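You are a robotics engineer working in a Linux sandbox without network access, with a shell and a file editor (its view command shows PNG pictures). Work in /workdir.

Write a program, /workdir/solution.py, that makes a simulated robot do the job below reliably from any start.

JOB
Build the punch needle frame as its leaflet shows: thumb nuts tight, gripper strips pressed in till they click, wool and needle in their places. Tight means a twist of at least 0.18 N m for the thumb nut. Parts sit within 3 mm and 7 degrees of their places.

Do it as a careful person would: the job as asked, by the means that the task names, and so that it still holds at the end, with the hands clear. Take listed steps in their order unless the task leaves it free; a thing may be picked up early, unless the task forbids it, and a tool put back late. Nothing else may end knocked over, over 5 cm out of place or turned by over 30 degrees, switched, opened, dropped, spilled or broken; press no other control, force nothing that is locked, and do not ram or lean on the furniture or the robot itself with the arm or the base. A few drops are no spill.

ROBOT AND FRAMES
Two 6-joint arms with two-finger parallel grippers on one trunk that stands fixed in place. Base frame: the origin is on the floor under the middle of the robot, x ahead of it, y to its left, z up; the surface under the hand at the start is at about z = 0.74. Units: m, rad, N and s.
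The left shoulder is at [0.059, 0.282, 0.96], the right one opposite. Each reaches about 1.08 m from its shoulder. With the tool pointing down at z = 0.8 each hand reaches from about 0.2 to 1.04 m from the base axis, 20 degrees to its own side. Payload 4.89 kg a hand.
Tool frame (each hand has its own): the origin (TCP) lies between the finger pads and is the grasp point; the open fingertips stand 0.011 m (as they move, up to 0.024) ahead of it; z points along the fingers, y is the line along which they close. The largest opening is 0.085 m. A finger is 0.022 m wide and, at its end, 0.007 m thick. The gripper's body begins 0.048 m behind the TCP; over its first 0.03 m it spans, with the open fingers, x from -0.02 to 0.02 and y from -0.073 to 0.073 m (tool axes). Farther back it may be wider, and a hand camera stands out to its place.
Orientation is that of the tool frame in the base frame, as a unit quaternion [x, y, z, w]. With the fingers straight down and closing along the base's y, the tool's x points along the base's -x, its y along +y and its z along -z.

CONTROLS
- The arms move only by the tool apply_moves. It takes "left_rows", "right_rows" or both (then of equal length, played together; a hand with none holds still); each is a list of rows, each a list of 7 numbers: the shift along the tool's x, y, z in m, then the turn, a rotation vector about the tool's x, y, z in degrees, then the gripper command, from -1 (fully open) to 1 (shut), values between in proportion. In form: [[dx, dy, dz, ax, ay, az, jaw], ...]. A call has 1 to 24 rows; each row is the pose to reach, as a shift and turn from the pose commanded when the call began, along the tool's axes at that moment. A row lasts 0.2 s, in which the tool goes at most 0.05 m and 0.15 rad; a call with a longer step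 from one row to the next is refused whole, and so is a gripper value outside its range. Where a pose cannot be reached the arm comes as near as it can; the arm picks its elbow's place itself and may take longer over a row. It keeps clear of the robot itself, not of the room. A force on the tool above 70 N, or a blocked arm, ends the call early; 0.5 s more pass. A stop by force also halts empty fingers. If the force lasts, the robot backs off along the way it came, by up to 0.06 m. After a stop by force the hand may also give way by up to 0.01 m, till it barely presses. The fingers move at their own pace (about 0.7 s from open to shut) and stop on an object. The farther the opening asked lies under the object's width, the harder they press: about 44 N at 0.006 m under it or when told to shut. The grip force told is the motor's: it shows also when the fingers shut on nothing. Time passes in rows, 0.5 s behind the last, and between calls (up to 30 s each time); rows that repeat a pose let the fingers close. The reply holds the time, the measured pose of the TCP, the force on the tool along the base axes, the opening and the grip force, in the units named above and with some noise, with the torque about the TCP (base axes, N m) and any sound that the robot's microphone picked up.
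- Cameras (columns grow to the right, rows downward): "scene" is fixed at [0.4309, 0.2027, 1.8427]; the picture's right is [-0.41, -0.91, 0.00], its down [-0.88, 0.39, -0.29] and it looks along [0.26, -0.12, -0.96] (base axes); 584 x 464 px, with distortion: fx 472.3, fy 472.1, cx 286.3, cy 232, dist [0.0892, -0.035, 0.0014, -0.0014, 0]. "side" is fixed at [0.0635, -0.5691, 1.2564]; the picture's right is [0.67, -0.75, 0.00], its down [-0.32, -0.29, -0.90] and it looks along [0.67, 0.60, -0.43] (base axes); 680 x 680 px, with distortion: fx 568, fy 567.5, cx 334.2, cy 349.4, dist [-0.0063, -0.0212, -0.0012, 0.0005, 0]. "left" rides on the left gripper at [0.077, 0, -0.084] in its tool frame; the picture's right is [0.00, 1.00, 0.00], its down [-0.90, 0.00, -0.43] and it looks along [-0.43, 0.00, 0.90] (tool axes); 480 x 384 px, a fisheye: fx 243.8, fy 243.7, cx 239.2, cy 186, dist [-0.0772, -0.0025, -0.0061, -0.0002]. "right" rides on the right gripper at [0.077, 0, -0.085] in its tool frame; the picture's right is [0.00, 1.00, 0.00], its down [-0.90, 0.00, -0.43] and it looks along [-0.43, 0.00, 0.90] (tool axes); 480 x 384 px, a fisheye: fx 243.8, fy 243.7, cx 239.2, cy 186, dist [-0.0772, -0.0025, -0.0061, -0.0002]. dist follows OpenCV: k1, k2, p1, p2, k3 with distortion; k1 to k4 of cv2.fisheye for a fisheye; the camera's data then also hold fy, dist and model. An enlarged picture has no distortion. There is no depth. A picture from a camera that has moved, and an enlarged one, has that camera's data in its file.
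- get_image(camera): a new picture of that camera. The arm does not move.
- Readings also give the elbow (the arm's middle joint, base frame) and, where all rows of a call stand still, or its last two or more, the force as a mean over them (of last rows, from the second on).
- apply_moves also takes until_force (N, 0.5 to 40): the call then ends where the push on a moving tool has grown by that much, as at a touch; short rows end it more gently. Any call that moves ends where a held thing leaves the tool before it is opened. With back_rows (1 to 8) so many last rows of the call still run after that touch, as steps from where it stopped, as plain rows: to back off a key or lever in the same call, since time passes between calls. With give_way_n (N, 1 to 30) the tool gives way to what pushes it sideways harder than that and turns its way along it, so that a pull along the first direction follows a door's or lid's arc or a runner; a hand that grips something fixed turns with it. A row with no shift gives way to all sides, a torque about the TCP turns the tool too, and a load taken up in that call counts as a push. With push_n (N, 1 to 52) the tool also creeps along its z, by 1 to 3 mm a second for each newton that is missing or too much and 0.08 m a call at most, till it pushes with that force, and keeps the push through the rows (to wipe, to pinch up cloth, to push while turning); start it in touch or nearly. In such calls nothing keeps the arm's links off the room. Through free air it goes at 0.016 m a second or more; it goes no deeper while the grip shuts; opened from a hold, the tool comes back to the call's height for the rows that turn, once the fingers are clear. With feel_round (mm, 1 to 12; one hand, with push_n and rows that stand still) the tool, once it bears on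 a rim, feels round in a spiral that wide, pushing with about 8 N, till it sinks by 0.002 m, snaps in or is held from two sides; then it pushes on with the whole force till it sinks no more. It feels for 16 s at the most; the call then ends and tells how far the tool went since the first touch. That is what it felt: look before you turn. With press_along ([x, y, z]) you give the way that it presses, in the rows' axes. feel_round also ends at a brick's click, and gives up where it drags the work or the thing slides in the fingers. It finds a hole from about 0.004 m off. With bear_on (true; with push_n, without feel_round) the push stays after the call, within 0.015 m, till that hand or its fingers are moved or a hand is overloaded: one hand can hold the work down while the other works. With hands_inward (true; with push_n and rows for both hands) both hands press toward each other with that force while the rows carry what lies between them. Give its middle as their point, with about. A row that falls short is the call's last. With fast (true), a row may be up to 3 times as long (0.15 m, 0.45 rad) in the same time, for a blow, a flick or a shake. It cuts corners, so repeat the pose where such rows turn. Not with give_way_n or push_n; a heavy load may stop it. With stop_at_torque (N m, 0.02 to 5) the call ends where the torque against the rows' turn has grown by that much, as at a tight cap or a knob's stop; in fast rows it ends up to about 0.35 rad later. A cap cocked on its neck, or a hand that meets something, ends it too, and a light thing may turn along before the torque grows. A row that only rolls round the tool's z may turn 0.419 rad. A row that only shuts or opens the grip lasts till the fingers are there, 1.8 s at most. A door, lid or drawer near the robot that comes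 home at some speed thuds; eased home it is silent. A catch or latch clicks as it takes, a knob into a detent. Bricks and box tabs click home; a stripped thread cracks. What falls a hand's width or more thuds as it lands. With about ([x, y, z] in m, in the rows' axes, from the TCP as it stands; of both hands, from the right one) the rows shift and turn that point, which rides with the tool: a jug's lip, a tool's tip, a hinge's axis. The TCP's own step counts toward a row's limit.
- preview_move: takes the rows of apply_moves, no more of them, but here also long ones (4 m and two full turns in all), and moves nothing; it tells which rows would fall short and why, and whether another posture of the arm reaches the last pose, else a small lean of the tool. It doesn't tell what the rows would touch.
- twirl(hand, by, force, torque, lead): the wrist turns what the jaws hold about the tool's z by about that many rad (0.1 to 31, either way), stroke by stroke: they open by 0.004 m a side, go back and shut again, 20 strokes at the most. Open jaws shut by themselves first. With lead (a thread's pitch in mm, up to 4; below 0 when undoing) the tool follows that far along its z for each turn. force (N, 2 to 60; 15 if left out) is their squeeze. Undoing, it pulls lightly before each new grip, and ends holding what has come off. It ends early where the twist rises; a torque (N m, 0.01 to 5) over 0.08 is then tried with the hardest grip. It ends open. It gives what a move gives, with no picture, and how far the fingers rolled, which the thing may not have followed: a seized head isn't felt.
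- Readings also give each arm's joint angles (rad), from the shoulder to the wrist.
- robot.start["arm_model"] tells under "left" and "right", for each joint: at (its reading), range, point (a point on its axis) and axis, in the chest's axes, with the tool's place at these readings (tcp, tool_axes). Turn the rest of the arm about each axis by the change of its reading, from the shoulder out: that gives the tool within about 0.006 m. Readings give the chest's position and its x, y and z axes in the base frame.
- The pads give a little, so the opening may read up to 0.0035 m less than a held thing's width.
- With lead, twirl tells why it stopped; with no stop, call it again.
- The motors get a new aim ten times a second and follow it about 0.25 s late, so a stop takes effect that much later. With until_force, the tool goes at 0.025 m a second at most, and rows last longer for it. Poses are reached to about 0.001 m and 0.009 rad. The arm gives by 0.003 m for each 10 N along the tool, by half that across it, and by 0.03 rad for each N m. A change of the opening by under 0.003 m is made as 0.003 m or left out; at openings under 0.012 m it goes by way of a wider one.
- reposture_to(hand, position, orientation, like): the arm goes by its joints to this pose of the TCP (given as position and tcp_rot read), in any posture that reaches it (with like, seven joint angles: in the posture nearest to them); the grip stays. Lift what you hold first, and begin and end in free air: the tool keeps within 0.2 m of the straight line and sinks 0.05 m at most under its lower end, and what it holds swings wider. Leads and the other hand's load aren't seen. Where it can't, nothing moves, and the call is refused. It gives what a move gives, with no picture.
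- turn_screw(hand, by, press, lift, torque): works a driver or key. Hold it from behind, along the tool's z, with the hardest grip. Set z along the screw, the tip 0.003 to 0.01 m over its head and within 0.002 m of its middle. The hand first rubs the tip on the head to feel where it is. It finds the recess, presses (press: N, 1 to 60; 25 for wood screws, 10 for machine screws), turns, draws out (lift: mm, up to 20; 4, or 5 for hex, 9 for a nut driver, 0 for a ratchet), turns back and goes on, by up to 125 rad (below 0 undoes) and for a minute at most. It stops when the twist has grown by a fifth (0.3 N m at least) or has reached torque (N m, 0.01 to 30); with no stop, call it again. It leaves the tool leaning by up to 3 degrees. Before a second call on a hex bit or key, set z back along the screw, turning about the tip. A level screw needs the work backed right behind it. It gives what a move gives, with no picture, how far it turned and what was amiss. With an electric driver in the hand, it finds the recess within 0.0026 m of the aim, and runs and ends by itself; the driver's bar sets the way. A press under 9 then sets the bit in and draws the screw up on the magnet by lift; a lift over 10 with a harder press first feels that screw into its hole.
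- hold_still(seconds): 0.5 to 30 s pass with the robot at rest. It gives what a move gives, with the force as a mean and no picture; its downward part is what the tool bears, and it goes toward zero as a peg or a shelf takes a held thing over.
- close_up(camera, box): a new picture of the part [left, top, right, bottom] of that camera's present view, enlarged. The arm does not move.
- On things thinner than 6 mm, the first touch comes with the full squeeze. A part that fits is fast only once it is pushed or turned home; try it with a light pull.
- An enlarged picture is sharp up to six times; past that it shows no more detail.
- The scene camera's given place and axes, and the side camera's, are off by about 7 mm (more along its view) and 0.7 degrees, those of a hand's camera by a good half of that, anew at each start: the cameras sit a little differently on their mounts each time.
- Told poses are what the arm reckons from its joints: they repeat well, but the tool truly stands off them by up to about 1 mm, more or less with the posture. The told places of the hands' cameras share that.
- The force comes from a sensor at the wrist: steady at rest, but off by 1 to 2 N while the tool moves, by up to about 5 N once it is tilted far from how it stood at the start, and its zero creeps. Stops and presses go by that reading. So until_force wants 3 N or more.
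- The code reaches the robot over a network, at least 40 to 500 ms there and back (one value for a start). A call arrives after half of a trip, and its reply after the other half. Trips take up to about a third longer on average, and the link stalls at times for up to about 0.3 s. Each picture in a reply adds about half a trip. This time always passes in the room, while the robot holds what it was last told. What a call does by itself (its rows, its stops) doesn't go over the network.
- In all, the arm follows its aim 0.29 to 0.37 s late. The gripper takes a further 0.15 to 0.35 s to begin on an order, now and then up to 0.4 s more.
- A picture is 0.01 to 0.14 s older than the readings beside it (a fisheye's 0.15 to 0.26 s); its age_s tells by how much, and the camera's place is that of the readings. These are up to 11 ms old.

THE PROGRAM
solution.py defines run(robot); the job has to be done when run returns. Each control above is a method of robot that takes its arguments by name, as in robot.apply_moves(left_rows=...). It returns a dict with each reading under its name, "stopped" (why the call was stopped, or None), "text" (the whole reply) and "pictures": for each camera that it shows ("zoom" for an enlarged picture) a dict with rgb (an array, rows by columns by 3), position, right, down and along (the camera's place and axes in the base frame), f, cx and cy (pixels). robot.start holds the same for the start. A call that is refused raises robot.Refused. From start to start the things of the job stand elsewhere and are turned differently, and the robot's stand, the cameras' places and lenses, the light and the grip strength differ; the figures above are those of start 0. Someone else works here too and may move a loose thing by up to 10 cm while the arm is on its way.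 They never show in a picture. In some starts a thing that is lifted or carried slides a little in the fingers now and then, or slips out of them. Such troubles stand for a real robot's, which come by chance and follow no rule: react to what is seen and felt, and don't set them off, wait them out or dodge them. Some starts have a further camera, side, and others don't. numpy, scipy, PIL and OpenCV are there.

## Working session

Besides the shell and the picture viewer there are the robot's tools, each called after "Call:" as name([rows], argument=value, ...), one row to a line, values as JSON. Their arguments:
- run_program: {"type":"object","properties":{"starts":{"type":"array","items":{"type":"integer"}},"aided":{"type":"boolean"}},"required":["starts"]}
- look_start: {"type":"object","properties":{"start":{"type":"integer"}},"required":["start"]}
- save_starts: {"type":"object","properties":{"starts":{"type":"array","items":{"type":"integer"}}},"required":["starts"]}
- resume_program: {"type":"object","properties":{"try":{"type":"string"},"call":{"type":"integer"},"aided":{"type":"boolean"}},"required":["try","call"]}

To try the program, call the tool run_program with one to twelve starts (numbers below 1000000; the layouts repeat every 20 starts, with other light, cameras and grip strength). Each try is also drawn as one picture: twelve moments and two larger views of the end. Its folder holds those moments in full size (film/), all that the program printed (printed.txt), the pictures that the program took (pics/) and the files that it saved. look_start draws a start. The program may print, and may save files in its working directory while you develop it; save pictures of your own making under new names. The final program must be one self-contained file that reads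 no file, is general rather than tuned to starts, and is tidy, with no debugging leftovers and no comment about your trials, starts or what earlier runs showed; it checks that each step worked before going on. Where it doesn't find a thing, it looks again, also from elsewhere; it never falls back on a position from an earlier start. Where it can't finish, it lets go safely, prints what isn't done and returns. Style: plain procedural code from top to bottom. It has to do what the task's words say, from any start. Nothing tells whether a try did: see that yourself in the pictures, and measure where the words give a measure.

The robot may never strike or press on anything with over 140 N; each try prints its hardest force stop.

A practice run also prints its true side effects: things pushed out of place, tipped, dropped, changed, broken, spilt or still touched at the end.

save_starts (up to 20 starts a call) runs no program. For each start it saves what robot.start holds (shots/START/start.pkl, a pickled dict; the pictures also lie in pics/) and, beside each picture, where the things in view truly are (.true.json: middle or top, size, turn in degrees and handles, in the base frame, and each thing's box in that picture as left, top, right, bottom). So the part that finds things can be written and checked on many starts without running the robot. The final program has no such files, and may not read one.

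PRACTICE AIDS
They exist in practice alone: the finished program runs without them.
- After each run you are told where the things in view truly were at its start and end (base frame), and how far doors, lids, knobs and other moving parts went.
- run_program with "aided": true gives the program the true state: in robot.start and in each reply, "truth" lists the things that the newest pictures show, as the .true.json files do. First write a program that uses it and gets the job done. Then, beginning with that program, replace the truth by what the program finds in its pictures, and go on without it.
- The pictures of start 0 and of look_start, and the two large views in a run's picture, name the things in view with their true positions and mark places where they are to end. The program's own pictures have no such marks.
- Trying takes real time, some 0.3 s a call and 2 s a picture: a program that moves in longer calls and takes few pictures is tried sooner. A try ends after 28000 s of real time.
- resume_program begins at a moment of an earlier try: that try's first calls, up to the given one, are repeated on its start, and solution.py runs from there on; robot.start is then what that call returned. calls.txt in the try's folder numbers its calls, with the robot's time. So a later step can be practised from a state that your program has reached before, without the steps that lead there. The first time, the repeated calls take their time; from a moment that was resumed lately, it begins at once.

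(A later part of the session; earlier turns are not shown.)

```bash
cd /workdir; cat src/p4_job.py
```

```text
# ---------------------------------------------------------------- handling

def close_on(hand, thing, grasp, width):
    """Shuts the fingers on a thing and checks that they hold it."""
    squeeze = 0.0045 if thing["name"] == "wool" else 0.007
    opening = set_jaws(hand, width - squeeze)
    if abs(opening - width) > 0.0038 or readings[hand + "_grip_force"] < 3:
        set_jaws(hand, width + 0.012)
        raise Setback(f"the fingers missed the {thing['name']}")
    thing.update(hand=hand, grip=inv(grasp), width=width, seat=None, stray=False)


def check_grip(hand, thing, in_view=True):
    """Measures how a thing sits in the hand, which it may have slid or swung in. One that need not be
    in view is taken to sit as before, unless it shows."""
    pads = tool[hand] @ pose((0, 0, 0.012))
    before, hull = thing["pose"], put(thing["pose"], thing["kind"]["hull"])
    picture = snap(hand, hull[norm(hull - pads[:3, 3], axis=1) < 0.11], 0.012)
    if not in_view and share_shown(picture, thing) < 0.2:
        return
    starts, fits = [before], []
    if in_view and measure([picture], thing, HELD[:1], pads) < 0.6:
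        starts.append(scan_along(picture, thing, pads))
    for thing["pose"] in starts:
        doubt = 0.06 * len(fits) + 2.5 * apart(thing["pose"], before)[0]
        fits.append((measure([picture], thing, HELD, pads) - doubt, thing["pose"]))
    score, thing["pose"] = max(fits, key=lambda pair: pair[0])
    if score < (0.35 if in_view else 0.55):
        thing["pose"] = before
        if in_view:
            raise Setback(f"the {thing['name']} does not show in the hand")
    thing["grip"] = inv(tool[hand]) @ thing["pose"]


def take_hold(thing, way):
    """Takes a last look, comes down over the thing by feel and grips it."""
    hand, (grasp, width) = way["hand"], way["holds"][0]
    thing["pose"] = thing["origin"] = way["twin"]
    set_jaws(hand, way["opening"])
    travel(hand, viewpoint(hand, middle_of(thing), 0.19 + 0.3 * thing["kind"]["size"], thing["pose"] @ grasp))
    leeway = (0.003, 0.003, 0.0007, 0.002, 0.002, 0.02 if thing["kind"]["folds"] < 5 else 1e-4)
    try:
        if settle([picture_of(hand, thing)], thing, leeway, (0.003, 0.003, 0, 0, 0, 0), 4) < GOOD:
            raise Setback(f"the {thing['name']} has been moved")
        above = shifted(thing["pose"] @ grasp, 0.045 * UP)
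        travel(hand, above)
        trim(hand, above)
        if feel(hand, -0.045 * UP) > 0.002:
            raise Setback(f"the fingers met something on their way to the {thing['name']}")
        close_on(hand, thing, grasp, width)
    except Setback:
        lose(thing)
        raise


def drag(hand, on_top, shift, force):
    """Slides what lies under the shut fingertips at that pose."""
    set_jaws(hand, 0)
    travel(hand, shifted(on_top, 0.03 * UP))
    trim(hand, shifted(on_top, 0.03 * UP))
    touched = 0.001 < feel(hand, -0.04 * UP, 4) < 0.014
    if touched:
        press(hand, force, 4.6, shift)
    follow(hand, slide(aim[hand], shifted(aim[hand], 0.03 * UP), 0.01))
    if not touched:
        raise Setback("the fingertips did not find what they were to slide")


def make_room(thing):
    """Slides a thing to where the fingers can get around it, or else a tray away from it."""
    if thing["stray"] and thing["quality"] < CLEAR:
        raise Setback(f"what looks like a {thing['name']} cannot be taken")
    way = plan_slide(thing)
    if way:
        drag(*way, 7)
        return move(thing, shifted(thing["pose"], way[2]))
    for holder in named("wide tray", "narrow tray"):
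        way = plan_room(thing, holder)
        if way:
            holder["trouble"] += 1
            drag(*way, 22)
            return check_trays()
    raise Setback(f"there is no way to take the {thing['name']}")


def trim(hand, target, about=None):
    """Takes out most of what the arm has missed of a target pose, caring most for the point about."""
    about = target[:3, 3] if about is None else about
    for turning in (True, False):
        turn = turn_of(target @ inv(tool[hand]))
        turn *= turning * np.interp(norm(turn), (0.004, 0.0041, 0.008, 0.02), (0, 0.4, 0.4, 0.9))
        missed = about - put(tool[hand] @ inv(target), about)
        if norm(missed) > 0.0004 or turn.any():
            missed *= np.interp(norm(missed), (0.0006, 0.0015), (0.6, 1))
            follow(hand, [shifted(turned(aim[hand], turn, about), missed)])


def let_go(hand, opening, away):
    """Opens the fingers and moves the hand away."""
    thing = held_by(hand)
    if thing:
        thing["hand"] = None
    set_jaws(hand, opening)
    follow(hand, slide(aim[hand], shifted(aim[hand], away), 0.012))


def pass_over(giver, thing, grasp, width):
    """Passes a thing to the other hand, which takes it with that grasp."""
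    taker, first, first_width = OTHER[giver], inv(thing["grip"]), thing["width"]
    T = meeting(giver, thing, first, grasp)
    if T is None:
        raise Setback("the hands cannot meet")
    travel(giver, T @ first)
    check_grip(giver, thing)
    set_jaws(taker, width + 0.012)
    target = thing["pose"] @ grasp
    travel(taker, target @ pose((0, 0, -0.06)), alone=False)
    trim(taker, target @ pose((0, 0, -0.06)))
    try:
        if feel(taker, 0.06 * target[:3, 2]) > 0.002:
            raise Setback("the hands met too early")
        close_on(taker, thing, grasp, width)
    except Setback:
        follow(taker, slide(aim[taker], aim[taker] @ pose((0, 0, -0.06)), 0.012))
        raise
    let_go(giver, first_width + 0.012, -0.06 * aim[giver][:3, 2])
    park(giver)
    check_grip(taker, thing)


def check_base(hand, pictures):
    """Measures the base anew; if it is not where it was, looks for it from farther off."""
    base = named("base")[0]
    before = base["pose"] = flat(*base["pose"][:2, 3], TABLE + 0.024, turn_of(base["pose"])[2])
    if settle(pictures, base, (0.002, 0.002, 0.0007, 0.001, 0.001, 0.01), (0.004, 0.004, 0, 0, 0, 0.02), 2) > GOOD:
        return True
    move(base, before)
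    relocate(look(hand, before[:3, 3], 0.45, 0.28), base)
    return False


HOSTS = {"nut": "leg", "wool": "spindle", "long strip": "long rail", "short strip": "short rail"}
ANCHORS = {"leg": [(0, 0, 0.126)], "spindle": [(0, 0, 0.085)],
           "long rail": [(-0.07, 0, 0.02), (0.07, 0, 0.02)], "short rail": [(-0.04, 0, 0.02), (0.04, 0, 0.02)]}


def hosts_of(name, ideal):
    """The mounted parts that a part at this place of the base goes onto."""
    return [t for t in named(HOSTS.get(name)) if t["seat"] is not None
            and (np.abs((inv(ideal) @ t["ideal"])[:2, 3]) < [KINDS[name]["size"] / 2, 0.015]).all()]


def goal_of(name, ideal):
    """Where a part is to be set down: over its place on the base, following the parts that it goes onto."""
    hosts = hosts_of(name, ideal)
    if hosts:
        planned, found = (np.vstack([put(t[key], ANCHORS[t["name"]]) for t in hosts]) for key in ("ideal", "seat"))
        (ax, ay, _), (bx, by, _) = planned[-1] - planned[0], found[-1] - found[0]
        turn = np.arctan2(ax * by - ay * bx, ax * bx + ay * by) * UP
        ideal = shifted(turned(ideal, turn, planned.mean(0)), (found - planned).mean(0) * [1, 1, 0])
    return shifted(named("base")[0]["pose"] @ ideal, PROUD.get(name, 0) * UP)


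def check_host(hand, host):
    """Measures a mounted part that another is to go onto; of a leg, the tip of its stud. False if it is not clear."""
    seen = dict(host, kind=KINDS["stud"]) if host["name"] == "leg" else dict(host)
    picture = picture_of(hand, seen, 0.01 if host["name"] == "leg" else 0.02)
    forget(host)
    if host["name"] == "leg":
        score = settle([picture], seen, SWAYING, (0.002, 0.002, 0, 0, 0, 0), 30, enough=0.9)
    else:
        score = refit([picture], seen, (0.0005, 0.0005, 0.0002, 0.003, 0.003, 0.005), 0.0015)
    things.append(host)
    if score > GOOD:
        host.update(pose=seen["pose"], seat=inv(named("base")[0]["pose"]) @ seen["pose"])
    return score > CLEAR


def take_aim(hand, thing, ideal):
    """From above a place on the base: measures the held thing, the base and the parts there.
    False if the hand had to go away to find the base."""
    check_grip(hand, thing)
    picture = snap(hand, put(named("base")[0]["pose"] @ ideal, grid((-0.14, 0.14), (-0.14, 0.14), [0])), 0)
    if not check_base(hand, [picture]):
        return False
    for host in hosts_of(thing["name"], ideal):
        if not check_host(hand, host) and thing["name"] == "nut":
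            out_of_the_way = shifted(aim[hand], -0.025 * unit(aim[hand][:3, 0] * [1, 1, 0]))
            if posture(hand, out_of_the_way[None])[0] > 0:
                travel(hand, out_of_the_way)
                check_host(hand, host)
    return True


def still_to_go(thing, goal):
    """How far a thing is above the goal, where it is most so."""
    return (put(thing["pose"], thing["kind"]["hull"]) - put(goal, thing["kind"]["hull"]))[:, 2].max()


def work_in(hand, thing, goal):
    """Feels round for the hole under a light push, and pushes on, as long as that gains ground
    and the thing does not swing away in the fingers."""
    before = np.inf
    while not clicked(thing):
        check_grip(hand, thing, in_view=False)
        if not 0.0025 < still_to_go(thing, goal) < before - 0.002 or apart(thing["pose"], goal)[1] > 0.2:
            break
        before = still_to_go(thing, goal)
        press(hand, 10, 1, feel_round=3)
        feel(hand, -max(still_to_go(thing, goal) + 0.004, 0.001) * UP)


def tap_on(hand, nut, goal, spread):
    """Taps a nut on the tip of its stud, each time where it is likeliest to fit, until it slips on to the thread.
    The heights at which it touches tell how far it was misjudged along the line of sight."""
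    sight, first = middle_of(nut) - (tool[hand] @ LENS)[:3, 3], (nut["pose"] - goal)[2, 3]
    sight = sight / sight[2]
    likeliest = np.clip(sight * (first - 0.0075), -0.002, 0.002) * [1, 1, 0]
    spots = grid(*[np.arange(-25, 26) * 0.0002] * 2, [0])
    odds = np.exp(-0.5 * (norm(spots - likeliest, axis=1) / spread) ** 2)
    for _ in range(16):
        *missed, height = (nut["pose"] - goal)[:3, 3]
        if height < max(0.0025, first - 0.0055):
            nut["pose"] = shifted(nut["pose"], sight * (0.0005 - height))
            nut["grip"] = inv(tool[hand]) @ nut["pose"]
            return
        odds *= 1 - 0.9 * np.exp(-0.5 * (norm(spots[:, :2] - missed, axis=1) / 0.0006) ** 2)
        lifted = shifted(aim[hand], 0.0025 * UP)
        follow(hand, [lifted, shifted(lifted, spots[odds.argmax()] - [*missed, 0])])
        feel(hand, -(height + 0.008) * UP)


def lower(hand, thing, goal, depth):
    """Lowers a held thing into or onto the goal by feel. Returns the opening to let go with,
    and whether the thing was felt to go all the way."""
    ideal = inv(named("base")[0]["pose"]) @ goal if thing["ideal"] is None else thing["ideal"]
    onto_stud = thing["name"] == "nut" and depth == DEPTHS["nut"]
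    for attempt, aside in enumerate((0, 0) if onto_stud else (0, 0.002, -0.002, 0.004, -0.004), 1):
        as_held = [np.array([inv(thing["grip"])]), [thing["width"]], None]
        costs, choices = rate_grasps(hand, thing, goal, hover(depth), as_held)
        if costs[0] == np.inf:
            raise Setback(f"the {thing['name']} cannot be put there as it is held")
        goal, opening = choices[0]
        ideal = min(twins(thing, ideal), key=lambda T: apart(named("base")[0]["pose"] @ T, goal)[1])
        travel(hand, shifted(goal, hover(depth) * UP) @ inv(thing["grip"]))
        if floor_at(goal[None, :3, 3])[0] > TABLE + 0.02:
            found = take_aim(hand, thing, ideal)
            goal = goal_of(thing["name"], ideal)
            if not found:
                continue
        entry = shifted(goal, (depth + 0.004) * UP + aside * unit(aim[hand][:3, 0] * [1, 1, 0])) @ inv(thing["grip"])
        follow(hand, slide(aim[hand], entry, 0.008))
        trim(hand, entry, goal[:3, 3])
        feel(hand, -(depth + 0.01) * UP)
        if onto_stud:
            tap_on(hand, thing, goal, 0.0012 * attempt)
        else:
            work_in(hand, thing, goal)
        left = still_to_go(thing, goal)
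        if clicked(thing) or left < depth / 2 or not rise(hand, depth + 0.012 - (thing["pose"] - goal)[2, 3]):
            return opening, abs(left) < 0.0025
    raise Setback(f"the {thing['name']} does not go in")


def misplacement(thing, ideal):
    """How far a thing is from its place on the base: at its middle, in height at its ends, and in angle."""
    place, kind = named("base")[0]["pose"] @ ideal, thing["kind"]
    place = min(twins(thing, place), key=lambda T: apart(thing["pose"], T)[1])
    askew = apart(thing["pose"], place)[1] if kind["folds"] < 5 else np.arccos(np.clip(thing["pose"][2, 2], -1, 1))
    height = np.abs(put(thing["pose"], kind["hull"]) - put(place, kind["hull"]))[:, 2].max()
    return norm((middle_of(thing) - put(place, kind["middle"]))[:2]), height, askew


def confirm(hand, thing, felt):
    """Looks whether a part that was let go sits in its place; more sharply unless it was felt to."""
    pictures = two_views(hand, thing, 0.07)
    if not check_base(hand, pictures):
        raise Setback("the base did not show where it was")
    thing["pose"] = shifted(goal_of(thing["name"], thing["ideal"]), -PROUD.get(thing["name"], 0) * UP)
    score = measure(pictures, thing, LYING[:1 if felt else None])
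    off, high, askew = misplacement(thing, thing["ideal"])
    if score < GOOD or off > 0.0045 or high > 0.0026 or askew > 0.1:
        raise Setback(f"the {thing['name']} does not sit in its place")


def count_in(thing):
    """Counts a part as mounted; a rail keeps the place that it was seen to have."""
    base, ideal = named("base")[0], thing["ideal"]
    seen = inv(base["pose"]) @ thing["pose"]
    thing["seat"] = flat(*seen[:2, 3], ideal[2, 3], turn_of(seen)[2]) if "rail" in thing["name"] else ideal
    move(base, base["pose"])


def carry(thing, way):
    """Carries a thing as planned and lowers it; returns the hand that holds it, and what lower returns."""
    take_hold(thing, way)
    if not rise(way["hand"], 0.05):
        let_go(way["hand"], way["opening"], 0.04 * UP)
        raise Setback(f"the {thing['name']} is stuck")
    check_grip(way["hand"], thing)
    for grasp, width in way["holds"][1:]:
        pass_over(thing["hand"], thing, grasp, width)
    return thing["hand"], *lower(thing["hand"], thing, way["goal"], way["depth"])


def set_down(hand, thing):
    """Puts a held thing back, or on a free place; failing that, sets it down just as it is held,
    where a tray or the base is clearest."""
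    thing["ideal"], places = None, [(thing["origin"], max(DEPTHS[thing["name"]], SETTING_DOWN))]
    for rest in [None, *steady_rests(thing)[1:]]:
        places += itertools.islice(resting_places(thing, rest), 8)
    for place, depth in places:
        with suppress(Setback):
            if held_by(hand):
                return let_go(hand, lower(hand, thing, place, depth)[0], 0.04 * UP)
    spots = grid(np.arange(0.3, 1, 0.03), np.arange(-0.7, 0.7, 0.03), [TABLE])
    spots = spots[floor_at(spots) > TABLE]
    for spot_below in spots[np.argsort(top_at(spots, 0.03 + thing["kind"]["size"] / 2))]:
        lowest = put(thing["pose"], thing["kind"]["hull"])[:, 2].min()
        above = shifted(aim[hand], spot_below + 0.12 * UP - [*middle_of(thing)[:2], lowest])
        with suppress(Setback):
            if held_by(hand) and posture(hand, np.array([above, shifted(above, -0.12 * UP)]))[0].min() > 0.01:
                travel(hand, above)
                feel(hand, -0.125 * UP)
                lose(thing)
                let_go(hand, thing["width"] + 0.012, 0.03 * UP)


def regroup():
    """After a setback: lifts the hands, sees whether the base or a tray has moved, and empties the hands."""
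    for hand in HANDS:
        with suppress(Setback):
            if tool[hand][2, 3] < 0.89:
                rise(hand, 0.91 - tool[hand][2, 3])
    with suppress(Setback):
        hand = "right" if held_by("left") else "left"
        check_base(hand, [look(hand, named("base")[0]["pose"][:3, 3], 0.42, 0.22)])
    check_trays()
    for hand in HANDS:
        if held_by(hand):
            with suppress(Setback):
                set_down(hand, held_by(hand))


PITCH = 0.001
FLAT = np.pi / 6  # from one flat of a nut to the next
TWIST = 0.3  # N m; a nut counts as tight from 0.18 on


def swing(hand, nut, to_sink):
    """How far back and how far on (clockwise from above) the hand can swing about a nut's axis."""
    packed, balls = obstacles(nut), gripper_balls(nut["width"] + 0.008)
    ends = []
    for way in (-1, 1):
        angles = way * np.arange(37) * np.pi / 36
        poses = np.array([shifted(turned(aim[hand], -a * UP, middle_of(nut)), -to_sink * UP) for a in angles])
        spare, roll, _, joints = posture(hand, poses)
        free = (spare > 0) & (np.abs(np.diff(roll, prepend=roll[0])) < 1) & (arm_clearance(packed, joints) > 0.01)
        free &= [clearance(packed, T, balls, 0.001) > 0 for T in poses]
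        ends.append(angles[max(np.argmin(np.r_[free, False]) - 1, 0)])
    return ends


def load_on(hand, point):
    """The upward force on a hand, and the torque about the upright through a point."""
    force, torque = readings[hand + "_contact_force"], readings[hand + "_wrist_torque"]
    return np.array([force[2], torque[2] + np.cross(tool[hand][:3, 3] - point, force)[2]])


def tighten(hand, nut):
    """Turns a held nut down its stud stroke by stroke, at last step by step until the twist is well over what is asked.
    The hand follows the nut down, but keeps its fingertips off the rail, where they would rub."""
    start, axis, seat = aim[hand], middle_of(nut), named("base")[0]["pose"] @ nut["ideal"]
    fingertips = put(start, gripper_balls(nut["width"])[:, :3])[:, 2].min() - 0.0008
    to_sink = min(max(nut["pose"][2, 3], seat[2, 3]), fingertips - 0.003) - seat[2, 3]
    back, on = swing(hand, nut, to_sink)
    nut["hand"], angle, turns, snug = None, 0.0, 0.0, False

    def at(a):
        return shifted(turned(start, -a * UP, axis), -min(turns * PITCH, to_sink) * UP)

    while turns < 12 and on - back > FLAT:
        flats = int((angle - max(back, min(on, np.pi / 2) - np.pi)) / FLAT + 1e-6)
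        jaws[hand] = nut["width"] + 0.008
        follow(hand, [aim[hand]] + [at(a) for a in np.linspace(angle, angle - flats * FLAT, 4 * flats + 1)])
        angle, idle = angle - flats * FLAT, load_on(hand, axis)
        jaws[hand] = nut["width"] - 0.007
        if snug:
            for angle in np.arange(angle, min(on, angle + 1), 0.07):
                follow(hand, [at(angle)])
                push, twist = load_on(hand, axis) - idle
                if twist > TWIST and push < 8 and holds(hand, nut):
                    nut["pose"] = shifted(nut["pose"], -to_sink * UP)
                    return
            turns, snug = turns + 0.15, False
            continue
        end = min(on, angle + np.pi)
        poses = [aim[hand]] + [at(a) for a in np.linspace(angle, end, int((end - angle) / 0.144) + 2)[1:]]
        stopped = steer(hand, poses, stop_at_torque=0.14)
        aim[hand], snug = tool[hand] if stopped else poses[-1], bool(stopped)
        swung = (1 - turn_of(aim[hand] @ inv(at(angle)))[2]) % (2 * np.pi) - 1
        angle, turns = angle + swung, turns + max(swung / (2 * np.pi), 0.1)
        if not holds(hand, nut) or stopped and "torque" not in stopped:
            break
    let_go(hand, nut["width"] + 0.012, 0.04 * UP)
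    raise Setback("the nut does not draw tight")


def click_in(strip):
    """Presses on a strip with the shut fingers, harder and harder, until it is heard to click."""
    for along in (0, 0.3, -0.3):
        way = not clicked(strip) and finger_on(strip, alongs=[along], asides=[0])
        if not way:
            continue
        hand, above = way[0], shifted(way[1], 0.022 * UP)
        set_jaws(hand, 0)
        travel(hand, above)
        trim(hand, above)
        sits = abs(feel(hand, -0.026 * UP) - 0.0055) < 0.0035
        for force in (22, 36, 50):
            if sits and not clicked(strip):
                press(hand, force, 2)
        follow(hand, slide(aim[hand], shifted(aim[hand], 0.03 * UP), 0.01))
        if not sits:
            break
    if not clicked(strip):
        raise Setback(f"the {strip['name']} does not click in")


# ---------------------------------------------------------------- the job

# The leaflet's steps, each with its parts and their poses on the base; within a step the order is free.
STEPS = [[("spindle", flat(0.135, 0.06, -0.019))] + [("leg", flat(x, y, -0.018)) for x, y in np.array(CORNERS) / 1000],
         [("long rail", flat(-0.032, y, 0.0745)) for y in (0.085, -0.085)],
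         [("short rail", flat(x, 0, 0.0745, np.pi / 2)) for x in (0.083, -0.147)],
         [("nut", flat(x, y, 0.0945)) for x, y in np.array(CORNERS) / 1000],
         [("long strip", flat(-0.032, y, 0.0885)) for y in (0.085, -0.085)]
         + [("short strip", flat(x, 0, 0.0885, np.pi / 2)) for x in (-0.147, 0.083)]
         + [("wool", flat(0.135, 0.06, 0)), ("needle", flat(0.135, -0.06, -0.014))]]
TRIES = 10


def find_again(part, goal):
    """Looks for a lost part where it came from or was to go, if it was lost there, and else nearby."""
    for T in (part["origin"], goal):
        if part["hand"] and norm((T - part["pose"])[:2, 3]) < 0.02 and examine(add(part["name"], T)):
            return things[-1]
    return hunt(part["name"], middle_of(part), False)


def choose(name, goal):
    """Finds and measures a loose part for the goal: one that was lost or is under way, else the nearest
    that gave least trouble."""
    def rank(thing):
        distance = norm(middle_of(thing)[:2] - goal[:2, 3])
        return distance > 0.01, thing["trouble"], distance

    while lost:
        part = lost.pop()
        found = find_again(part, goal)
        if found and part["stray"] and norm(middle_of(found) - middle_of(part)) < 0.01:
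            found["trouble"] = part["trouble"]
        elif found and found["name"] == name:
            return found
    for thing in sorted([t for t in named(name) if t["seat"] is None], key=rank):
        thing["trouble"] += 1
        in_doubt = thing["stray"] and thing["trouble"] == 2
        found = in_doubt and hunt(name, middle_of(thing), True) or examine(thing)
        if not found:
            check_trays()
            found = hunt(name, middle_of(thing), False)
        if found:
            return found
    found = hunt(name, goal[:3, 3], True) or examine(add(name, goal))
    if not found:
        raise Setback(f"no {name} was found")
    return found


def bring_nearer(thing, way):
    """Takes a thing that cannot go straight to its place to a resting place, or else slides it."""
    thing["ideal"] = None
    if way:
        hand, opening, _ = carry(thing, way)
        let_go(hand, opening, 0.04 * UP)
    else:
        make_room(thing)
    thing["trouble"] = -1


def advance(name, ideal):
    """Brings one such part a step nearer to its place on the base; True once it is there."""
    goal = goal_of(name, ideal)
    thing = choose(name, goal)
    off, high, askew = misplacement(thing, ideal)
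    hand, opening, felt, thing["ideal"] = nearer_hand(goal[:3, 3]), None, False, ideal
    if (off > 0.004 or high > PROUD.get(name, 0) + 0.002 or askew > 0.1) and not (clicked(thing) and off < 0.01):
        way = plan(thing, goal)
        if not way or way["goal"] is not goal:
            bring_nearer(thing, way)
            return False
        hand, opening, felt = carry(thing, way)
    elif name == "nut":
        here = station(thing, thing["pose"], 0)
        way = route(thing, here, here)
        if not way:
            raise Setback("there is no way to turn the nut")
        take_hold(thing, way)
        hand, opening = way["hand"], way["opening"]
    if name == "nut":
        tighten(hand, thing)
    if opening:
        let_go(hand, opening, (0.07 if name == "wool" else 0.04) * UP)
    thing["ideal"] = min(twins(thing, ideal), key=lambda T: apart(named("base")[0]["pose"] @ T, thing["pose"])[1])
    if "strip" in name:
        click_in(thing)
    else:
        confirm(hand, thing, felt)
    count_in(thing)
    return True


def missing(parts):
    """Those of the parts that are not mounted yet."""
    return [(name, ideal) for name, ideal in parts
            if not any(t["seat"] is not None and apart(t["ideal"], ideal)[0] < 0.003 for t in named(name))]


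def do_step(parts):
    """Mounts the parts of a step, coming back later to one that gives trouble."""
    queue = [(name, ideal, 1) for name, ideal in missing(parts)]
    while queue:
        name, ideal, tries = queue.pop(0)
        try:
            if advance(name, ideal):
                link["overview"] = overview()
                continue
            turn = 0
        except (Setback, ValueError) as setback:
            print(f"Setback: {setback}.")
            regroup()
            turn = len(queue) if tries > 2 else 0
        if tries < TRIES:
            queue.insert(turn, (name, ideal, tries + 1))


def prepare(robot):
    """Clears the view, and finds the base, the trays and the parts."""
    link.update(robot=robot, cameras=robot.start["pictures"])
    note(robot.start)
    for hand in HANDS:
        aim[hand], jaws[hand] = tool[hand], readings[hand + "_opening"]
    for hand in HANDS:
        park(hand)
        set_jaws(hand, 0.02)
    base = find_base()
    with suppress(Setback):
        find_leaflet(base)
    survey(base)
    link["overview"] = overview()


def run(robot):
    """Builds the frame step by step, and tells what is left undone."""
    try:
        prepare(robot)
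        for parts in STEPS:
            do_step(parts)
            if missing(parts):
                break
    except Setback as setback:
        print(f"Giving up: {setback}.")
    for hand in HANDS:
        with suppress(Setback):
            park(hand)
    left = [name for parts in STEPS for name, _ in missing(parts)]
    print("Not mounted: " + ", ".join(left) + "." if left else "The frame is built.")
```

```bash
cd /workdir; sed -n 1,340p src/p2_see.py
```

```text
# ---------------------------------------------------------------- seeing

LENS = pose((0.077, 0, -0.0845), (0, -0.4457, 0)) @ pose(turn=(0, 0, np.pi / 2))
SIGHT = unit(np.array([-0.22, 0, 1]))  # a line of sight that passes the fingers
GOOD, CLEAR = 0.45, 0.76  # qualities of a fit: to be believed, and beyond doubt

mount = {hand: np.eye(4) for hand in HANDS}  # how each camera sits off its told place
wood = {hand: np.array([0.23, -0.37, 5.24]) for hand in HANDS}  # the base's tint in each camera


def pixels(picture, points):
    """Where points, given in the camera's frame, show in the picture."""
    return points[..., :2] / np.maximum(points[..., 2:], 1e-3) * picture["f"] + picture["centre"]


def eye_of(picture):
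    """The true pose of the camera that took a picture."""
    return picture["told"] @ mount[picture["hand"]]


def sample(image, at):
    """The image at those pixels, and which of them lie in it."""
    column, row = np.rint(at[..., 0]).astype(int), np.rint(at[..., 1]).astype(int)
    inside = (column > 2) & (row > 2) & (column < image.shape[1] - 3) & (row < image.shape[0] - 3)
    return image[row * inside, column * inside], inside


def snap(hand, points, margin=0.01):
    """An enlarged picture of the points, with a mask of what the hands leave free."""
    camera = link["cameras"][hand]
    local = put(inv(tool[hand] @ LENS), points)
    angle = np.minimum(np.arctan2(norm(local[:, :2], axis=1), local[:, 2]), 0.8)
    at = unit(local[:, :2]) * (angle * (1 + camera["dist"][0] * angle ** 2) * camera["f"])[:, None]
    height, width = camera["rgb"].shape[:2]
    half = np.clip(np.ptp(at, axis=0).max() / 2 + margin / norm(local, axis=1).min() * camera["f"], 30, 165)
    middle = (at.min(0) + at.max(0)) / 2 + [camera["cx"], camera["cy"]]
    middle = np.clip(middle, half, [width - half, height - half])
    shot = call("close_up", camera=hand, box=[int(v) for v in (*middle - half, *middle + half)])["pictures"]["zoom"]
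    axes = Rotation.from_matrix(np.stack([shot["right"], shot["down"], shot["along"]], 1))
    picture = dict(hand=hand, told=pose(shot["position"], axes.as_rotvec()), f=shot["f"],
                   centre=np.array([shot["cx"], shot["cy"]]), rgb=shot["rgb"], maps={},
                   smooth=cv2.GaussianBlur(shot["rgb"].astype(np.float32), (0, 0), 0.7))
    free = np.ones(shot["rgb"].shape[:2], np.uint8)
    for block in gripper(readings[hand + "_opening"])[:9]:
        corners = put(inv(eye_of(picture)) @ tool[hand], shell(block, 1.0, -0.002))
        at = np.clip(pixels(picture, corners), -3000, 3000).astype(np.int32)
        cv2.fillConvexPoly(free, cv2.convexHull(at), 0)
    picture["free"] = free
    picture["beside"] = [(gripper(readings[OTHER[hand] + "_opening"]), tool[OTHER[hand]])]
    return picture


def outline(kind, eye):
    """Points and directions along the edges that an eye (in the thing's frame) sees of it."""
    edges = [kind["edges"]]
    for block in kind["solids"][kind["solids"][:, 6] > 0]:
        away = (eye - block[:3])[:2]
        radius_at_eye = block[3:5].mean() + (block[4] - block[3]) * (eye[2] - block[2]) / (2 * block[5])
        for side in (-1, 1) if norm(away) > 1.1 * abs(radius_at_eye) else ():
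            angle = np.arctan2(away[1], away[0]) + side * np.arccos(radius_at_eye / norm(away))
            out = np.array([np.cos(angle), np.sin(angle), 0])
            edges.append(stroke(block[:3] + out * block[3] - UP * block[5],
                                block[:3] + out * block[4] + UP * block[5], kind["spacing"]))
    edges = np.vstack(edges)
    return edges[~hidden(kind["own"], edges[:, :3], eye, 0.0003)]


def screens(picture, thing):
    """What may hide a thing in a picture: the other things, held or not, and the other hand."""
    return pack(picture["beside"] + [(t["kind"]["solids"], t["pose"]) for t in things if t is not thing])


def unhidden(picture, screen, seen_as, points):
    """Which of a thing's points show; seen_as is its pose in the camera's frame."""
    eye = eye_of(picture)
    free, inside = sample(picture["free"], pixels(picture, put(seen_as, points)))
    return inside & (free > 0) & ~hidden(screen, put(eye @ seen_as, points), eye[:3, 3], 0.0007)


def match_edges(picture, kind, screen, seen_as, width):
    """Pairs the outline with the steps in colour nearby: points, normals, pixels and weights."""
    edges = outline(kind, inv(seen_as)[:3, 3])
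    edges = edges[unhidden(picture, screen, seen_as, edges[:, :3])]
    at = pixels(picture, put(seen_as, edges[:, :3]))
    along = unit(pixels(picture, put(seen_as, edges[:, :3] + 1e-4 * edges[:, 3:])) - at)
    normal = along[:, ::-1] * [1, -1]
    if not len(edges):
        return edges[:, :3], normal, at, np.zeros(0)
    offsets = np.arange(-int(2.5 * width) - 3, int(2.5 * width) + 4)
    profile = 0
    for aside in (-1.2, 0, 1.2):
        line = ((at + aside * along)[:, None] + offsets[:, None] * normal[:, None]).astype(np.float32)
        profile += cv2.remap(picture["smooth"], line, None, cv2.INTER_LINEAR, borderMode=cv2.BORDER_REPLICATE) / 3
    change = norm(profile[:, 2:] - profile[:, :-2], axis=2)
    before, here, after = change[:, :-2], change[:, 1:-1], change[:, 2:]
    peak = (here > before) & (here >= after) & (here > 7)
    offsets = offsets[2:-2] + peak * 0.5 * (before - after) / np.minimum(before - 2 * here + after, -1e-6)
    best = np.arange(len(at)), (np.minimum(here * peak, 60) * np.exp(-0.5 * (offsets / (1.5 * width)) ** 2)).argmax(1)
    return edges[:, :3], normal, at + offsets[best][:, None] * normal, np.minimum((here * peak)[best], 40) / 40


def align(views, seen_as, leeway, reach):
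    """Fits x so that for each of the views (picture, thing) the thing, at its pose seen_as(x) in the camera's
    frame, meets the edges. leeway is how far each x is likely from 0; reach is how far off the edges may be, in m."""
    x, leeway = np.zeros(len(leeway)), np.array(leeway)
    screen = [screens(picture, thing) for picture, thing in views]
    widest = max(reach * p["f"] / norm(put(T, t["kind"]["middle"])) for (p, t), T in zip(views, seen_as(x)))
    for width in np.r_[np.geomspace(max(widest, 1.5), 1, 6), 1]:
        pairs = [match_edges(p, t["kind"], s, T, width) for (p, t), s, T in zip(views, screen, seen_as(x))]

        def misfit(x):
            return np.concatenate([((pixels(p, put(T, points)) - at) * normal).sum(1)
                                   for (p, _), T, (points, normal, at, _) in zip(views, seen_as(x), pairs)])

        errors, strength, step = misfit(x), np.concatenate([pair[3] for pair in pairs]), 0 * x
        slopes = np.stack([(misfit(x + 1e-5 * axis) - errors) / 1e-5 for axis in np.eye(len(x))], 1)
        for _ in range(6):
            weights = 0.1 * strength / (1 + ((errors + slopes @ step) / width) ** 2) ** 2 / width
            normal_matrix = slopes.T @ (slopes * weights[:, None]) + np.diag(leeway ** -2.0)
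            step = -np.linalg.solve(normal_matrix, slopes.T @ (weights * errors) + x / leeway ** 2)
        x = x + step
    return x


def tints(rgb):
    """Colours as log red/green, log blue/green and log green."""
    logs = np.log(rgb.astype(np.float32) + 8)
    return np.stack([logs[..., 0] - logs[..., 1], logs[..., 2] - logs[..., 1], logs[..., 1]], -1)


def likeness(rgb, hand, kind, lenience=1.0):
    """From 0 to 1: how well colours go with that kind of thing."""
    tint, spread = kind["tint"]
    spread = spread * lenience * np.interp(rgb[..., :1], (240, 253), (1, 1.8))
    return np.exp(-(((tints(rgb) - wood[hand] - tint) / spread) ** 2).sum(-1) ** 2 / 8)


def quality(picture, parts):
    """From 0 to 1: how well the picture's edges and colours bear out the parts at their poses."""
    found = []
    for part in parts:
        kind, seen_as, screen = part["kind"], inv(eye_of(picture)) @ part["pose"], screens(picture, part)
        slack = max(1.2, 0.0007 * picture["f"] / norm(put(seen_as, kind["middle"])))
        points, normal, at, strength = match_edges(picture, kind, screen, seen_as, slack / 1.2)
        met = (norm(pixels(picture, put(seen_as, points)) - at, axis=1) < slack) * np.minimum(2 * strength, 1)
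        skin = kind["skin"][~hidden(kind["own"], kind["skin"], inv(seen_as)[:3, 3], 0.0003)]
        skin = skin[unhidden(picture, screen, seen_as, skin)]
        colours = sample(picture["smooth"], pixels(picture, put(seen_as, skin)))[0]
        found.append((met, normal, likeness(colours, picture["hand"], kind)))
    met, normal, alike = (np.concatenate(column) for column in zip(*found))
    if len(met) < 20 or len(alike) < 3:
        return 0.0
    by_direction = inv(normal.T @ normal + np.eye(2)) @ ((normal.T * met) @ normal + 0.5 * np.eye(2))
    weakest = np.linalg.eigvals(by_direction).real.min()
    return met.mean() ** 0.65 * weakest ** 0.35 * min(1, (0.7 if parts[0].get("hand") else 0.5) + alike.mean())


def refit(pictures, thing, leeway, reach, frame=None):
    """Corrects a thing's pose (the base's with the legs and rails on it); leeway holds for shifts and turns
    in frame (default: about its middle, in base axes). Returns the worst of the pictures' qualities."""
    frame = pose(middle_of(thing)) if frame is None else frame
    move(thing, thing["pose"])
    parts = [thing] + [t for t in riders(thing) if t["name"] in ("leg", "long rail", "short rail")]
    views = list(itertools.product(pictures, parts))
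    chains = [(inv(eye_of(p)) @ frame, inv(frame) @ t["pose"]) for p, t in views]

    def seen_as(x):
        change = pose(x[:3], x[3:])
        return [outer @ change @ inner for outer, inner in chains]

    x = align(views, seen_as, leeway, reach)
    move(thing, frame @ pose(x[:3], x[3:]) @ chains[0][1])
    return min(quality(picture, parts) for picture in pictures)


def settle(pictures, thing, leeway, scatter, tries, frame=None, enough=CLEAR):
    """Refits a thing, and until the fit is good enough does so again from poses scattered around; keeps the best."""
    frame = pose(middle_of(thing)) if frame is None else frame
    start, chance = thing["pose"], np.random.default_rng(0)
    best = (-1, 0.0, start)
    for k in range(tries):
        size = 0 if k < 2 else 0.3 + 0.7 * k / tries
        x = size * chance.normal(size=6) * scatter
        around = best[2] if k % 2 else start
        thing["pose"] = frame @ pose(x[:3], x[3:]) @ inv(frame) @ around
        score = refit(pictures, thing, leeway, 0.003, frame)
        change = inv(frame) @ thing["pose"] @ inv(start) @ frame
        far = norm(np.r_[change[:3, 3], turn_of(change)] / np.add(scatter, leeway))
        best = max(best, (score - 0.04 * far, score, thing["pose"]), key=lambda trial: trial[0])
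        if best[1] > enough:
            break
    move(thing, best[2])
    return best[1]


def coarse_maps(picture, scale):
    """The picture shrunk, and for eight directions how clear an edge runs near each pixel."""
    if scale not in picture["maps"]:
        small = cv2.resize(picture["smooth"], None, fx=scale, fy=scale, interpolation=cv2.INTER_AREA)
        dx, dy = (cv2.Sobel(small, -1, *order) / 4 for order in ((1, 0), (0, 1)))
        change = [norm(np.cos(a) * dx + np.sin(a) * dy, axis=2) for a in np.arange(8) * np.pi / 8]
        clear = np.clip((np.stack(change, -1) - np.stack(change[4:] + change[:4], -1) - 4) / 24, 0, 1)
        clear = 0.6 * cv2.dilate(clear, np.ones((3, 3))) + 0.4 * clear
        free = cv2.resize(picture["free"], small.shape[1::-1], interpolation=cv2.INTER_NEAREST)
        picture["maps"][scale] = small, np.float32(np.vstack(clear.transpose(2, 0, 1))), np.float32(free)
    return picture["maps"][scale]


def guesses(picture, name, around, radius, upset=False):
    """Likely poses of such a thing within radius of a point, each after its rough score.
    An upset thing may lie on any side, and on top of others; a long one may lean on them.
    In a narrow search for it, colours that are somewhat off will do."""
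    kind, eye = KINDS[name], eye_of(picture)
    view, step = inv(eye), np.clip(kind["size"] / 50, 0.002, 0.006)
    scale = min(1.0, round(2 * norm(eye[:3, 3] - around) / picture["f"] / step * 20) / 20 + 0.05)
    small, clear, free = coarse_maps(picture, scale)
    somewhat = 0.6 * likeness(small, picture["hand"], kind, 1.8) * (upset and radius < 0.15)
    alike = np.float32(np.maximum(likeness(small, picture["hand"], kind), somewhat)) * free
    alike_nearby = cv2.dilate(alike, np.ones([int(0.032 / step) + 1] * 2))
    spots = grid(*[np.arange(-radius, radius + step, step) + middle for middle in around[:2]], [TABLE])
    spots = spots[distances(pack(furniture.values()), spots + 0.01 * UP).min(0) > 0]
    if name not in FIXTURES:
        spots[:, 2] = floor_at(spots)
    if upset:
        tops = np.c_[spots[:, :2], top_at(spots, 0.3 * kind["size"])]
        spots = np.vstack([spots, tops[tops[:, 2] > TABLE + 0.04]])
    beside_tall = upset and (top_at(spots, 0.4 * kind["size"]) > spots[:, 2] + 0.06)

    def where(points, shifts):
        """The shrunk picture's pixels of the points, for each of the shifts."""
        local = [np.add.outer(a, b, dtype=np.float32) for a, b in zip(put(view, shifts).T, view[:3, :3] @ points.T)]
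        zoom, centre = np.float32(picture["f"] * scale) / local[2], np.float32((picture["centre"] + 0.5) * scale - 0.5)
        return local[0] * zoom + centre[0], local[1] * zoom + centre[1]

    def read(image, at):
        return cv2.remap(image, *at, cv2.INTER_NEAREST)

    found, rests = [], kind["rests"][:None if upset else 1]
    slopes = (0.4, 0.65) if upset and kind["size"] > 0.15 else ()
    leaning = [resting(kind["hull"], pose(turn=(0, slope, 0)) @ rest) for slope in slopes for rest in rests]
    for k, rest in enumerate(rests + leaning):
        upright = rest[2, 2] > 0.99
        span = 2 * np.pi / (kind["folds"] if upright else 1)
        extent = norm(put(rest, kind["hull"])[:, :2], axis=1).max()
        count = 1 if upright and kind["folds"] > 4 else int(span * extent / step / 1.5) + 1
        yaws = np.linspace(0, span, count, endpoint=False)
        hopeful, inside = sample(alike_nearby, np.hstack(where(put(rest, [kind["middle"]]), spots)))
        places = spots[inside & (hopeful > 0.5) & (beside_tall | (k < len(rests)))]
        tiles = np.floor((places[:, :2] - around[:2]) / max(0.08, extent) + 0.5) @ [1, 100]
        for tile, yaw in itertools.product(np.unique(tiles), yaws):
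            shifts = places[tiles == tile]
            T = flat(0, 0, 0, yaw) @ rest
            local_eye = put(inv(T), eye[:3, 3] - shifts.mean(0))
            skin = kind["skin"][::len(kind["skin"]) // 60 + 1]
            at = where(put(T, skin[~hidden(kind["own"], skin, local_eye, 0.0003)]), shifts)
            colour = np.minimum(read(alike, at).sum(1) / np.maximum(read(free, at).sum(1), 1) / 0.7, 1)
            shifts, colour = shifts[colour > 0.5], colour[colour > 0.5]
            if not len(shifts):
                continue
            edges = outline(kind, local_eye)
            edges = edges[::len(edges) // 70 + 1]
            at = where(put(T, edges[:, :3]), shifts)
            ahead = where(put(T, edges[:, :3] + 1e-3 * edges[:, 3:]), shifts[:1])
            direction = np.rint(np.arctan2(at[0][:1] - ahead[0], ahead[1] - at[1][:1]) * 8 / np.pi) % 8
            shown = read(free, at)
            edge = (read(clear, (at[0], at[1] + direction * len(free))) * shown).sum(1)
            scores = colour * edge / np.maximum(shown.sum(1), 0.8 * len(edges))
            found += [(scores[i], k, shifted(T, shifts[i])) for i in np.argsort(-scores)[:40] if scores[i] > 0.25]
    best, tried, sides = [], [], []
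    for score, k, T in sorted(found, key=lambda entry: -entry[0]):
        wanted = len(best) < 10 or sides.count(k) < 2
        if wanted and all(norm((T - S)[:3, 3]) > 4 * step or (T * S)[:3, :3].sum() < 2.7 for S in tried):
            tried.append(T)
            if all(sunk_in(dict(kind=kind, pose=T), other) < 0.35 for other in named(*HOLDS)):
                best.append((score, T))
                sides.append(k)
    return best


def upset_guesses(picture, name, around, radius):
    """The guesses for an upset thing, also as it would come to rest along the same line of sight."""
    kind, eye = KINDS[name], eye_of(picture)[:3, 3]
    for score, T in guesses(picture, name, around, radius, True):
        if kind["size"] > 0.15 and abs(T[2, 0]) > 0.3:
            upper = kind["balls"][put(T, kind["hull"])[:, 2] > put(T, kind["middle"])[2]]
            if clearance(obstacles(), T, upper, 0.015) < 0.015:
                yield score, T
            continue
        rested, middle = come_to_rest(kind, T), put(T, kind["middle"])
        lift = (put(rested, kind["middle"]) - middle)[2]
        if lift > -0.015:
            yield score, T
        if abs(lift) > 0.002:
            nearer = (eye - middle) * lift / (eye - middle)[2]
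            yield score, come_to_rest(kind, shifted(T, nearer * [1, 1, 0]))
            yield score, shifted(rested, nearer * [1, 1, 0])


# Leeways: how far a pose is likely to be off, as three shifts and three turns.
LEVEL = (0.01, 0.01, 0.001, 0.002, 0.002, 0.1)
UNSURE = (0.01, 0.01, 0.008, 0.015, 0.015, 0.1)
CLOSE = (0.002, 0.002, 0.001, 0.002, 0.002, 0.02)
SWAYING = (0.002, 0.002, 0.0001, 0.001, 0.001, 0.001)
# Stages of a fit (bar, leeway, scatter, tries): flat or anyhow on the table; unmoved, slid or swung in the fingers.
LYING = [(0, (0.004, 0.004, 0.001, 0.002, 0.002, 0.04), (0.004, 0.004, 0.001, 0, 0, 0.04), 6),
         (CLEAR, (0.005, 0.005, 0.005, 0.04, 0.04, 0.05), (0.005, 0.005, 0.005, 0.06, 0.06, 0.06), 16)]
HELD = [(0, (0.001, 0.0005, 0.0003, 0.002, 0.003, 0.004), (0, 0, 0, 0, 0, 0), 1),
        (CLEAR, (0.003, 0.001, 0.001, 0.004, 0.03, 0.01), (0.007, 0, 0.007, 0, 0.15, 0), 36),
        (GOOD, (0.003, 0.001, 0.003, 0.004, 0.1, 0.01), (0.007, 0, 0.007, 0, 0.9, 0), 50)]


def lies_low(kind, T):
    """Whether a thing lies flat on the table or a floor."""
    return np.abs(T[2, :3]).max() > 0.9999 and put(T, kind["hull"])[:, 2].min() < floor_at(T[None, :3, 3])[0] + 0.002


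def spot(views, name, upset=False, leeway=LEVEL):
    """Adds and returns the clearest such thing, not known yet, in the views (picture, point, radius); or None."""
    kind, trials, finds = KINDS[name], [], []
    reach, scatter = np.clip(kind["size"] / 60, 0.002, 0.005), max(0.003, kind["size"] / 30)
    for picture, around, radius in views:
        for rough, T in (upset_guesses if upset else guesses)(picture, name, around, radius):
            trial, raised = dict(name=name, kind=kind, pose=T), upset and not lies_low(kind, T)
            score = refit([picture], trial, UNSURE if raised else leeway, reach)
            if score > (0.3 if raised else GOOD) and has_room(trial):
                trials.append((score + 2 * rough, rough, picture, trial, raised))
    for _, rough, picture, trial, raised in sorted(trials, key=lambda entry: -entry[0])[:5 if upset else 1]:
        spread = (scatter, scatter, 0.005 * raised, 0, 0, 0.01)
        score = settle([picture], trial, UNSURE if raised else leeway, spread, 30, enough=0.9)
        if score > GOOD and has_room(trial):
            finds.append((score + rough - 0.03 * raised, trial["pose"]))
    return add(name, max(finds, key=lambda pair: pair[0])[1]) if finds else None


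def relocate(picture, fixture):
    """Finds a fixture again that may have been moved; it keeps its pose unless it clearly was."""
    before, trials = fixture["pose"], []
    for _, T in [(1, before)] + guesses(picture, fixture["name"], before[:3, 3], 0.13):
        T = flat(*T[:2, 3], before[2, 3], turn_of(T)[2])
        fixture["pose"] = min((T, T @ flat(0, 0, 0, np.pi)), key=lambda T: apart(T, before)[1])
```

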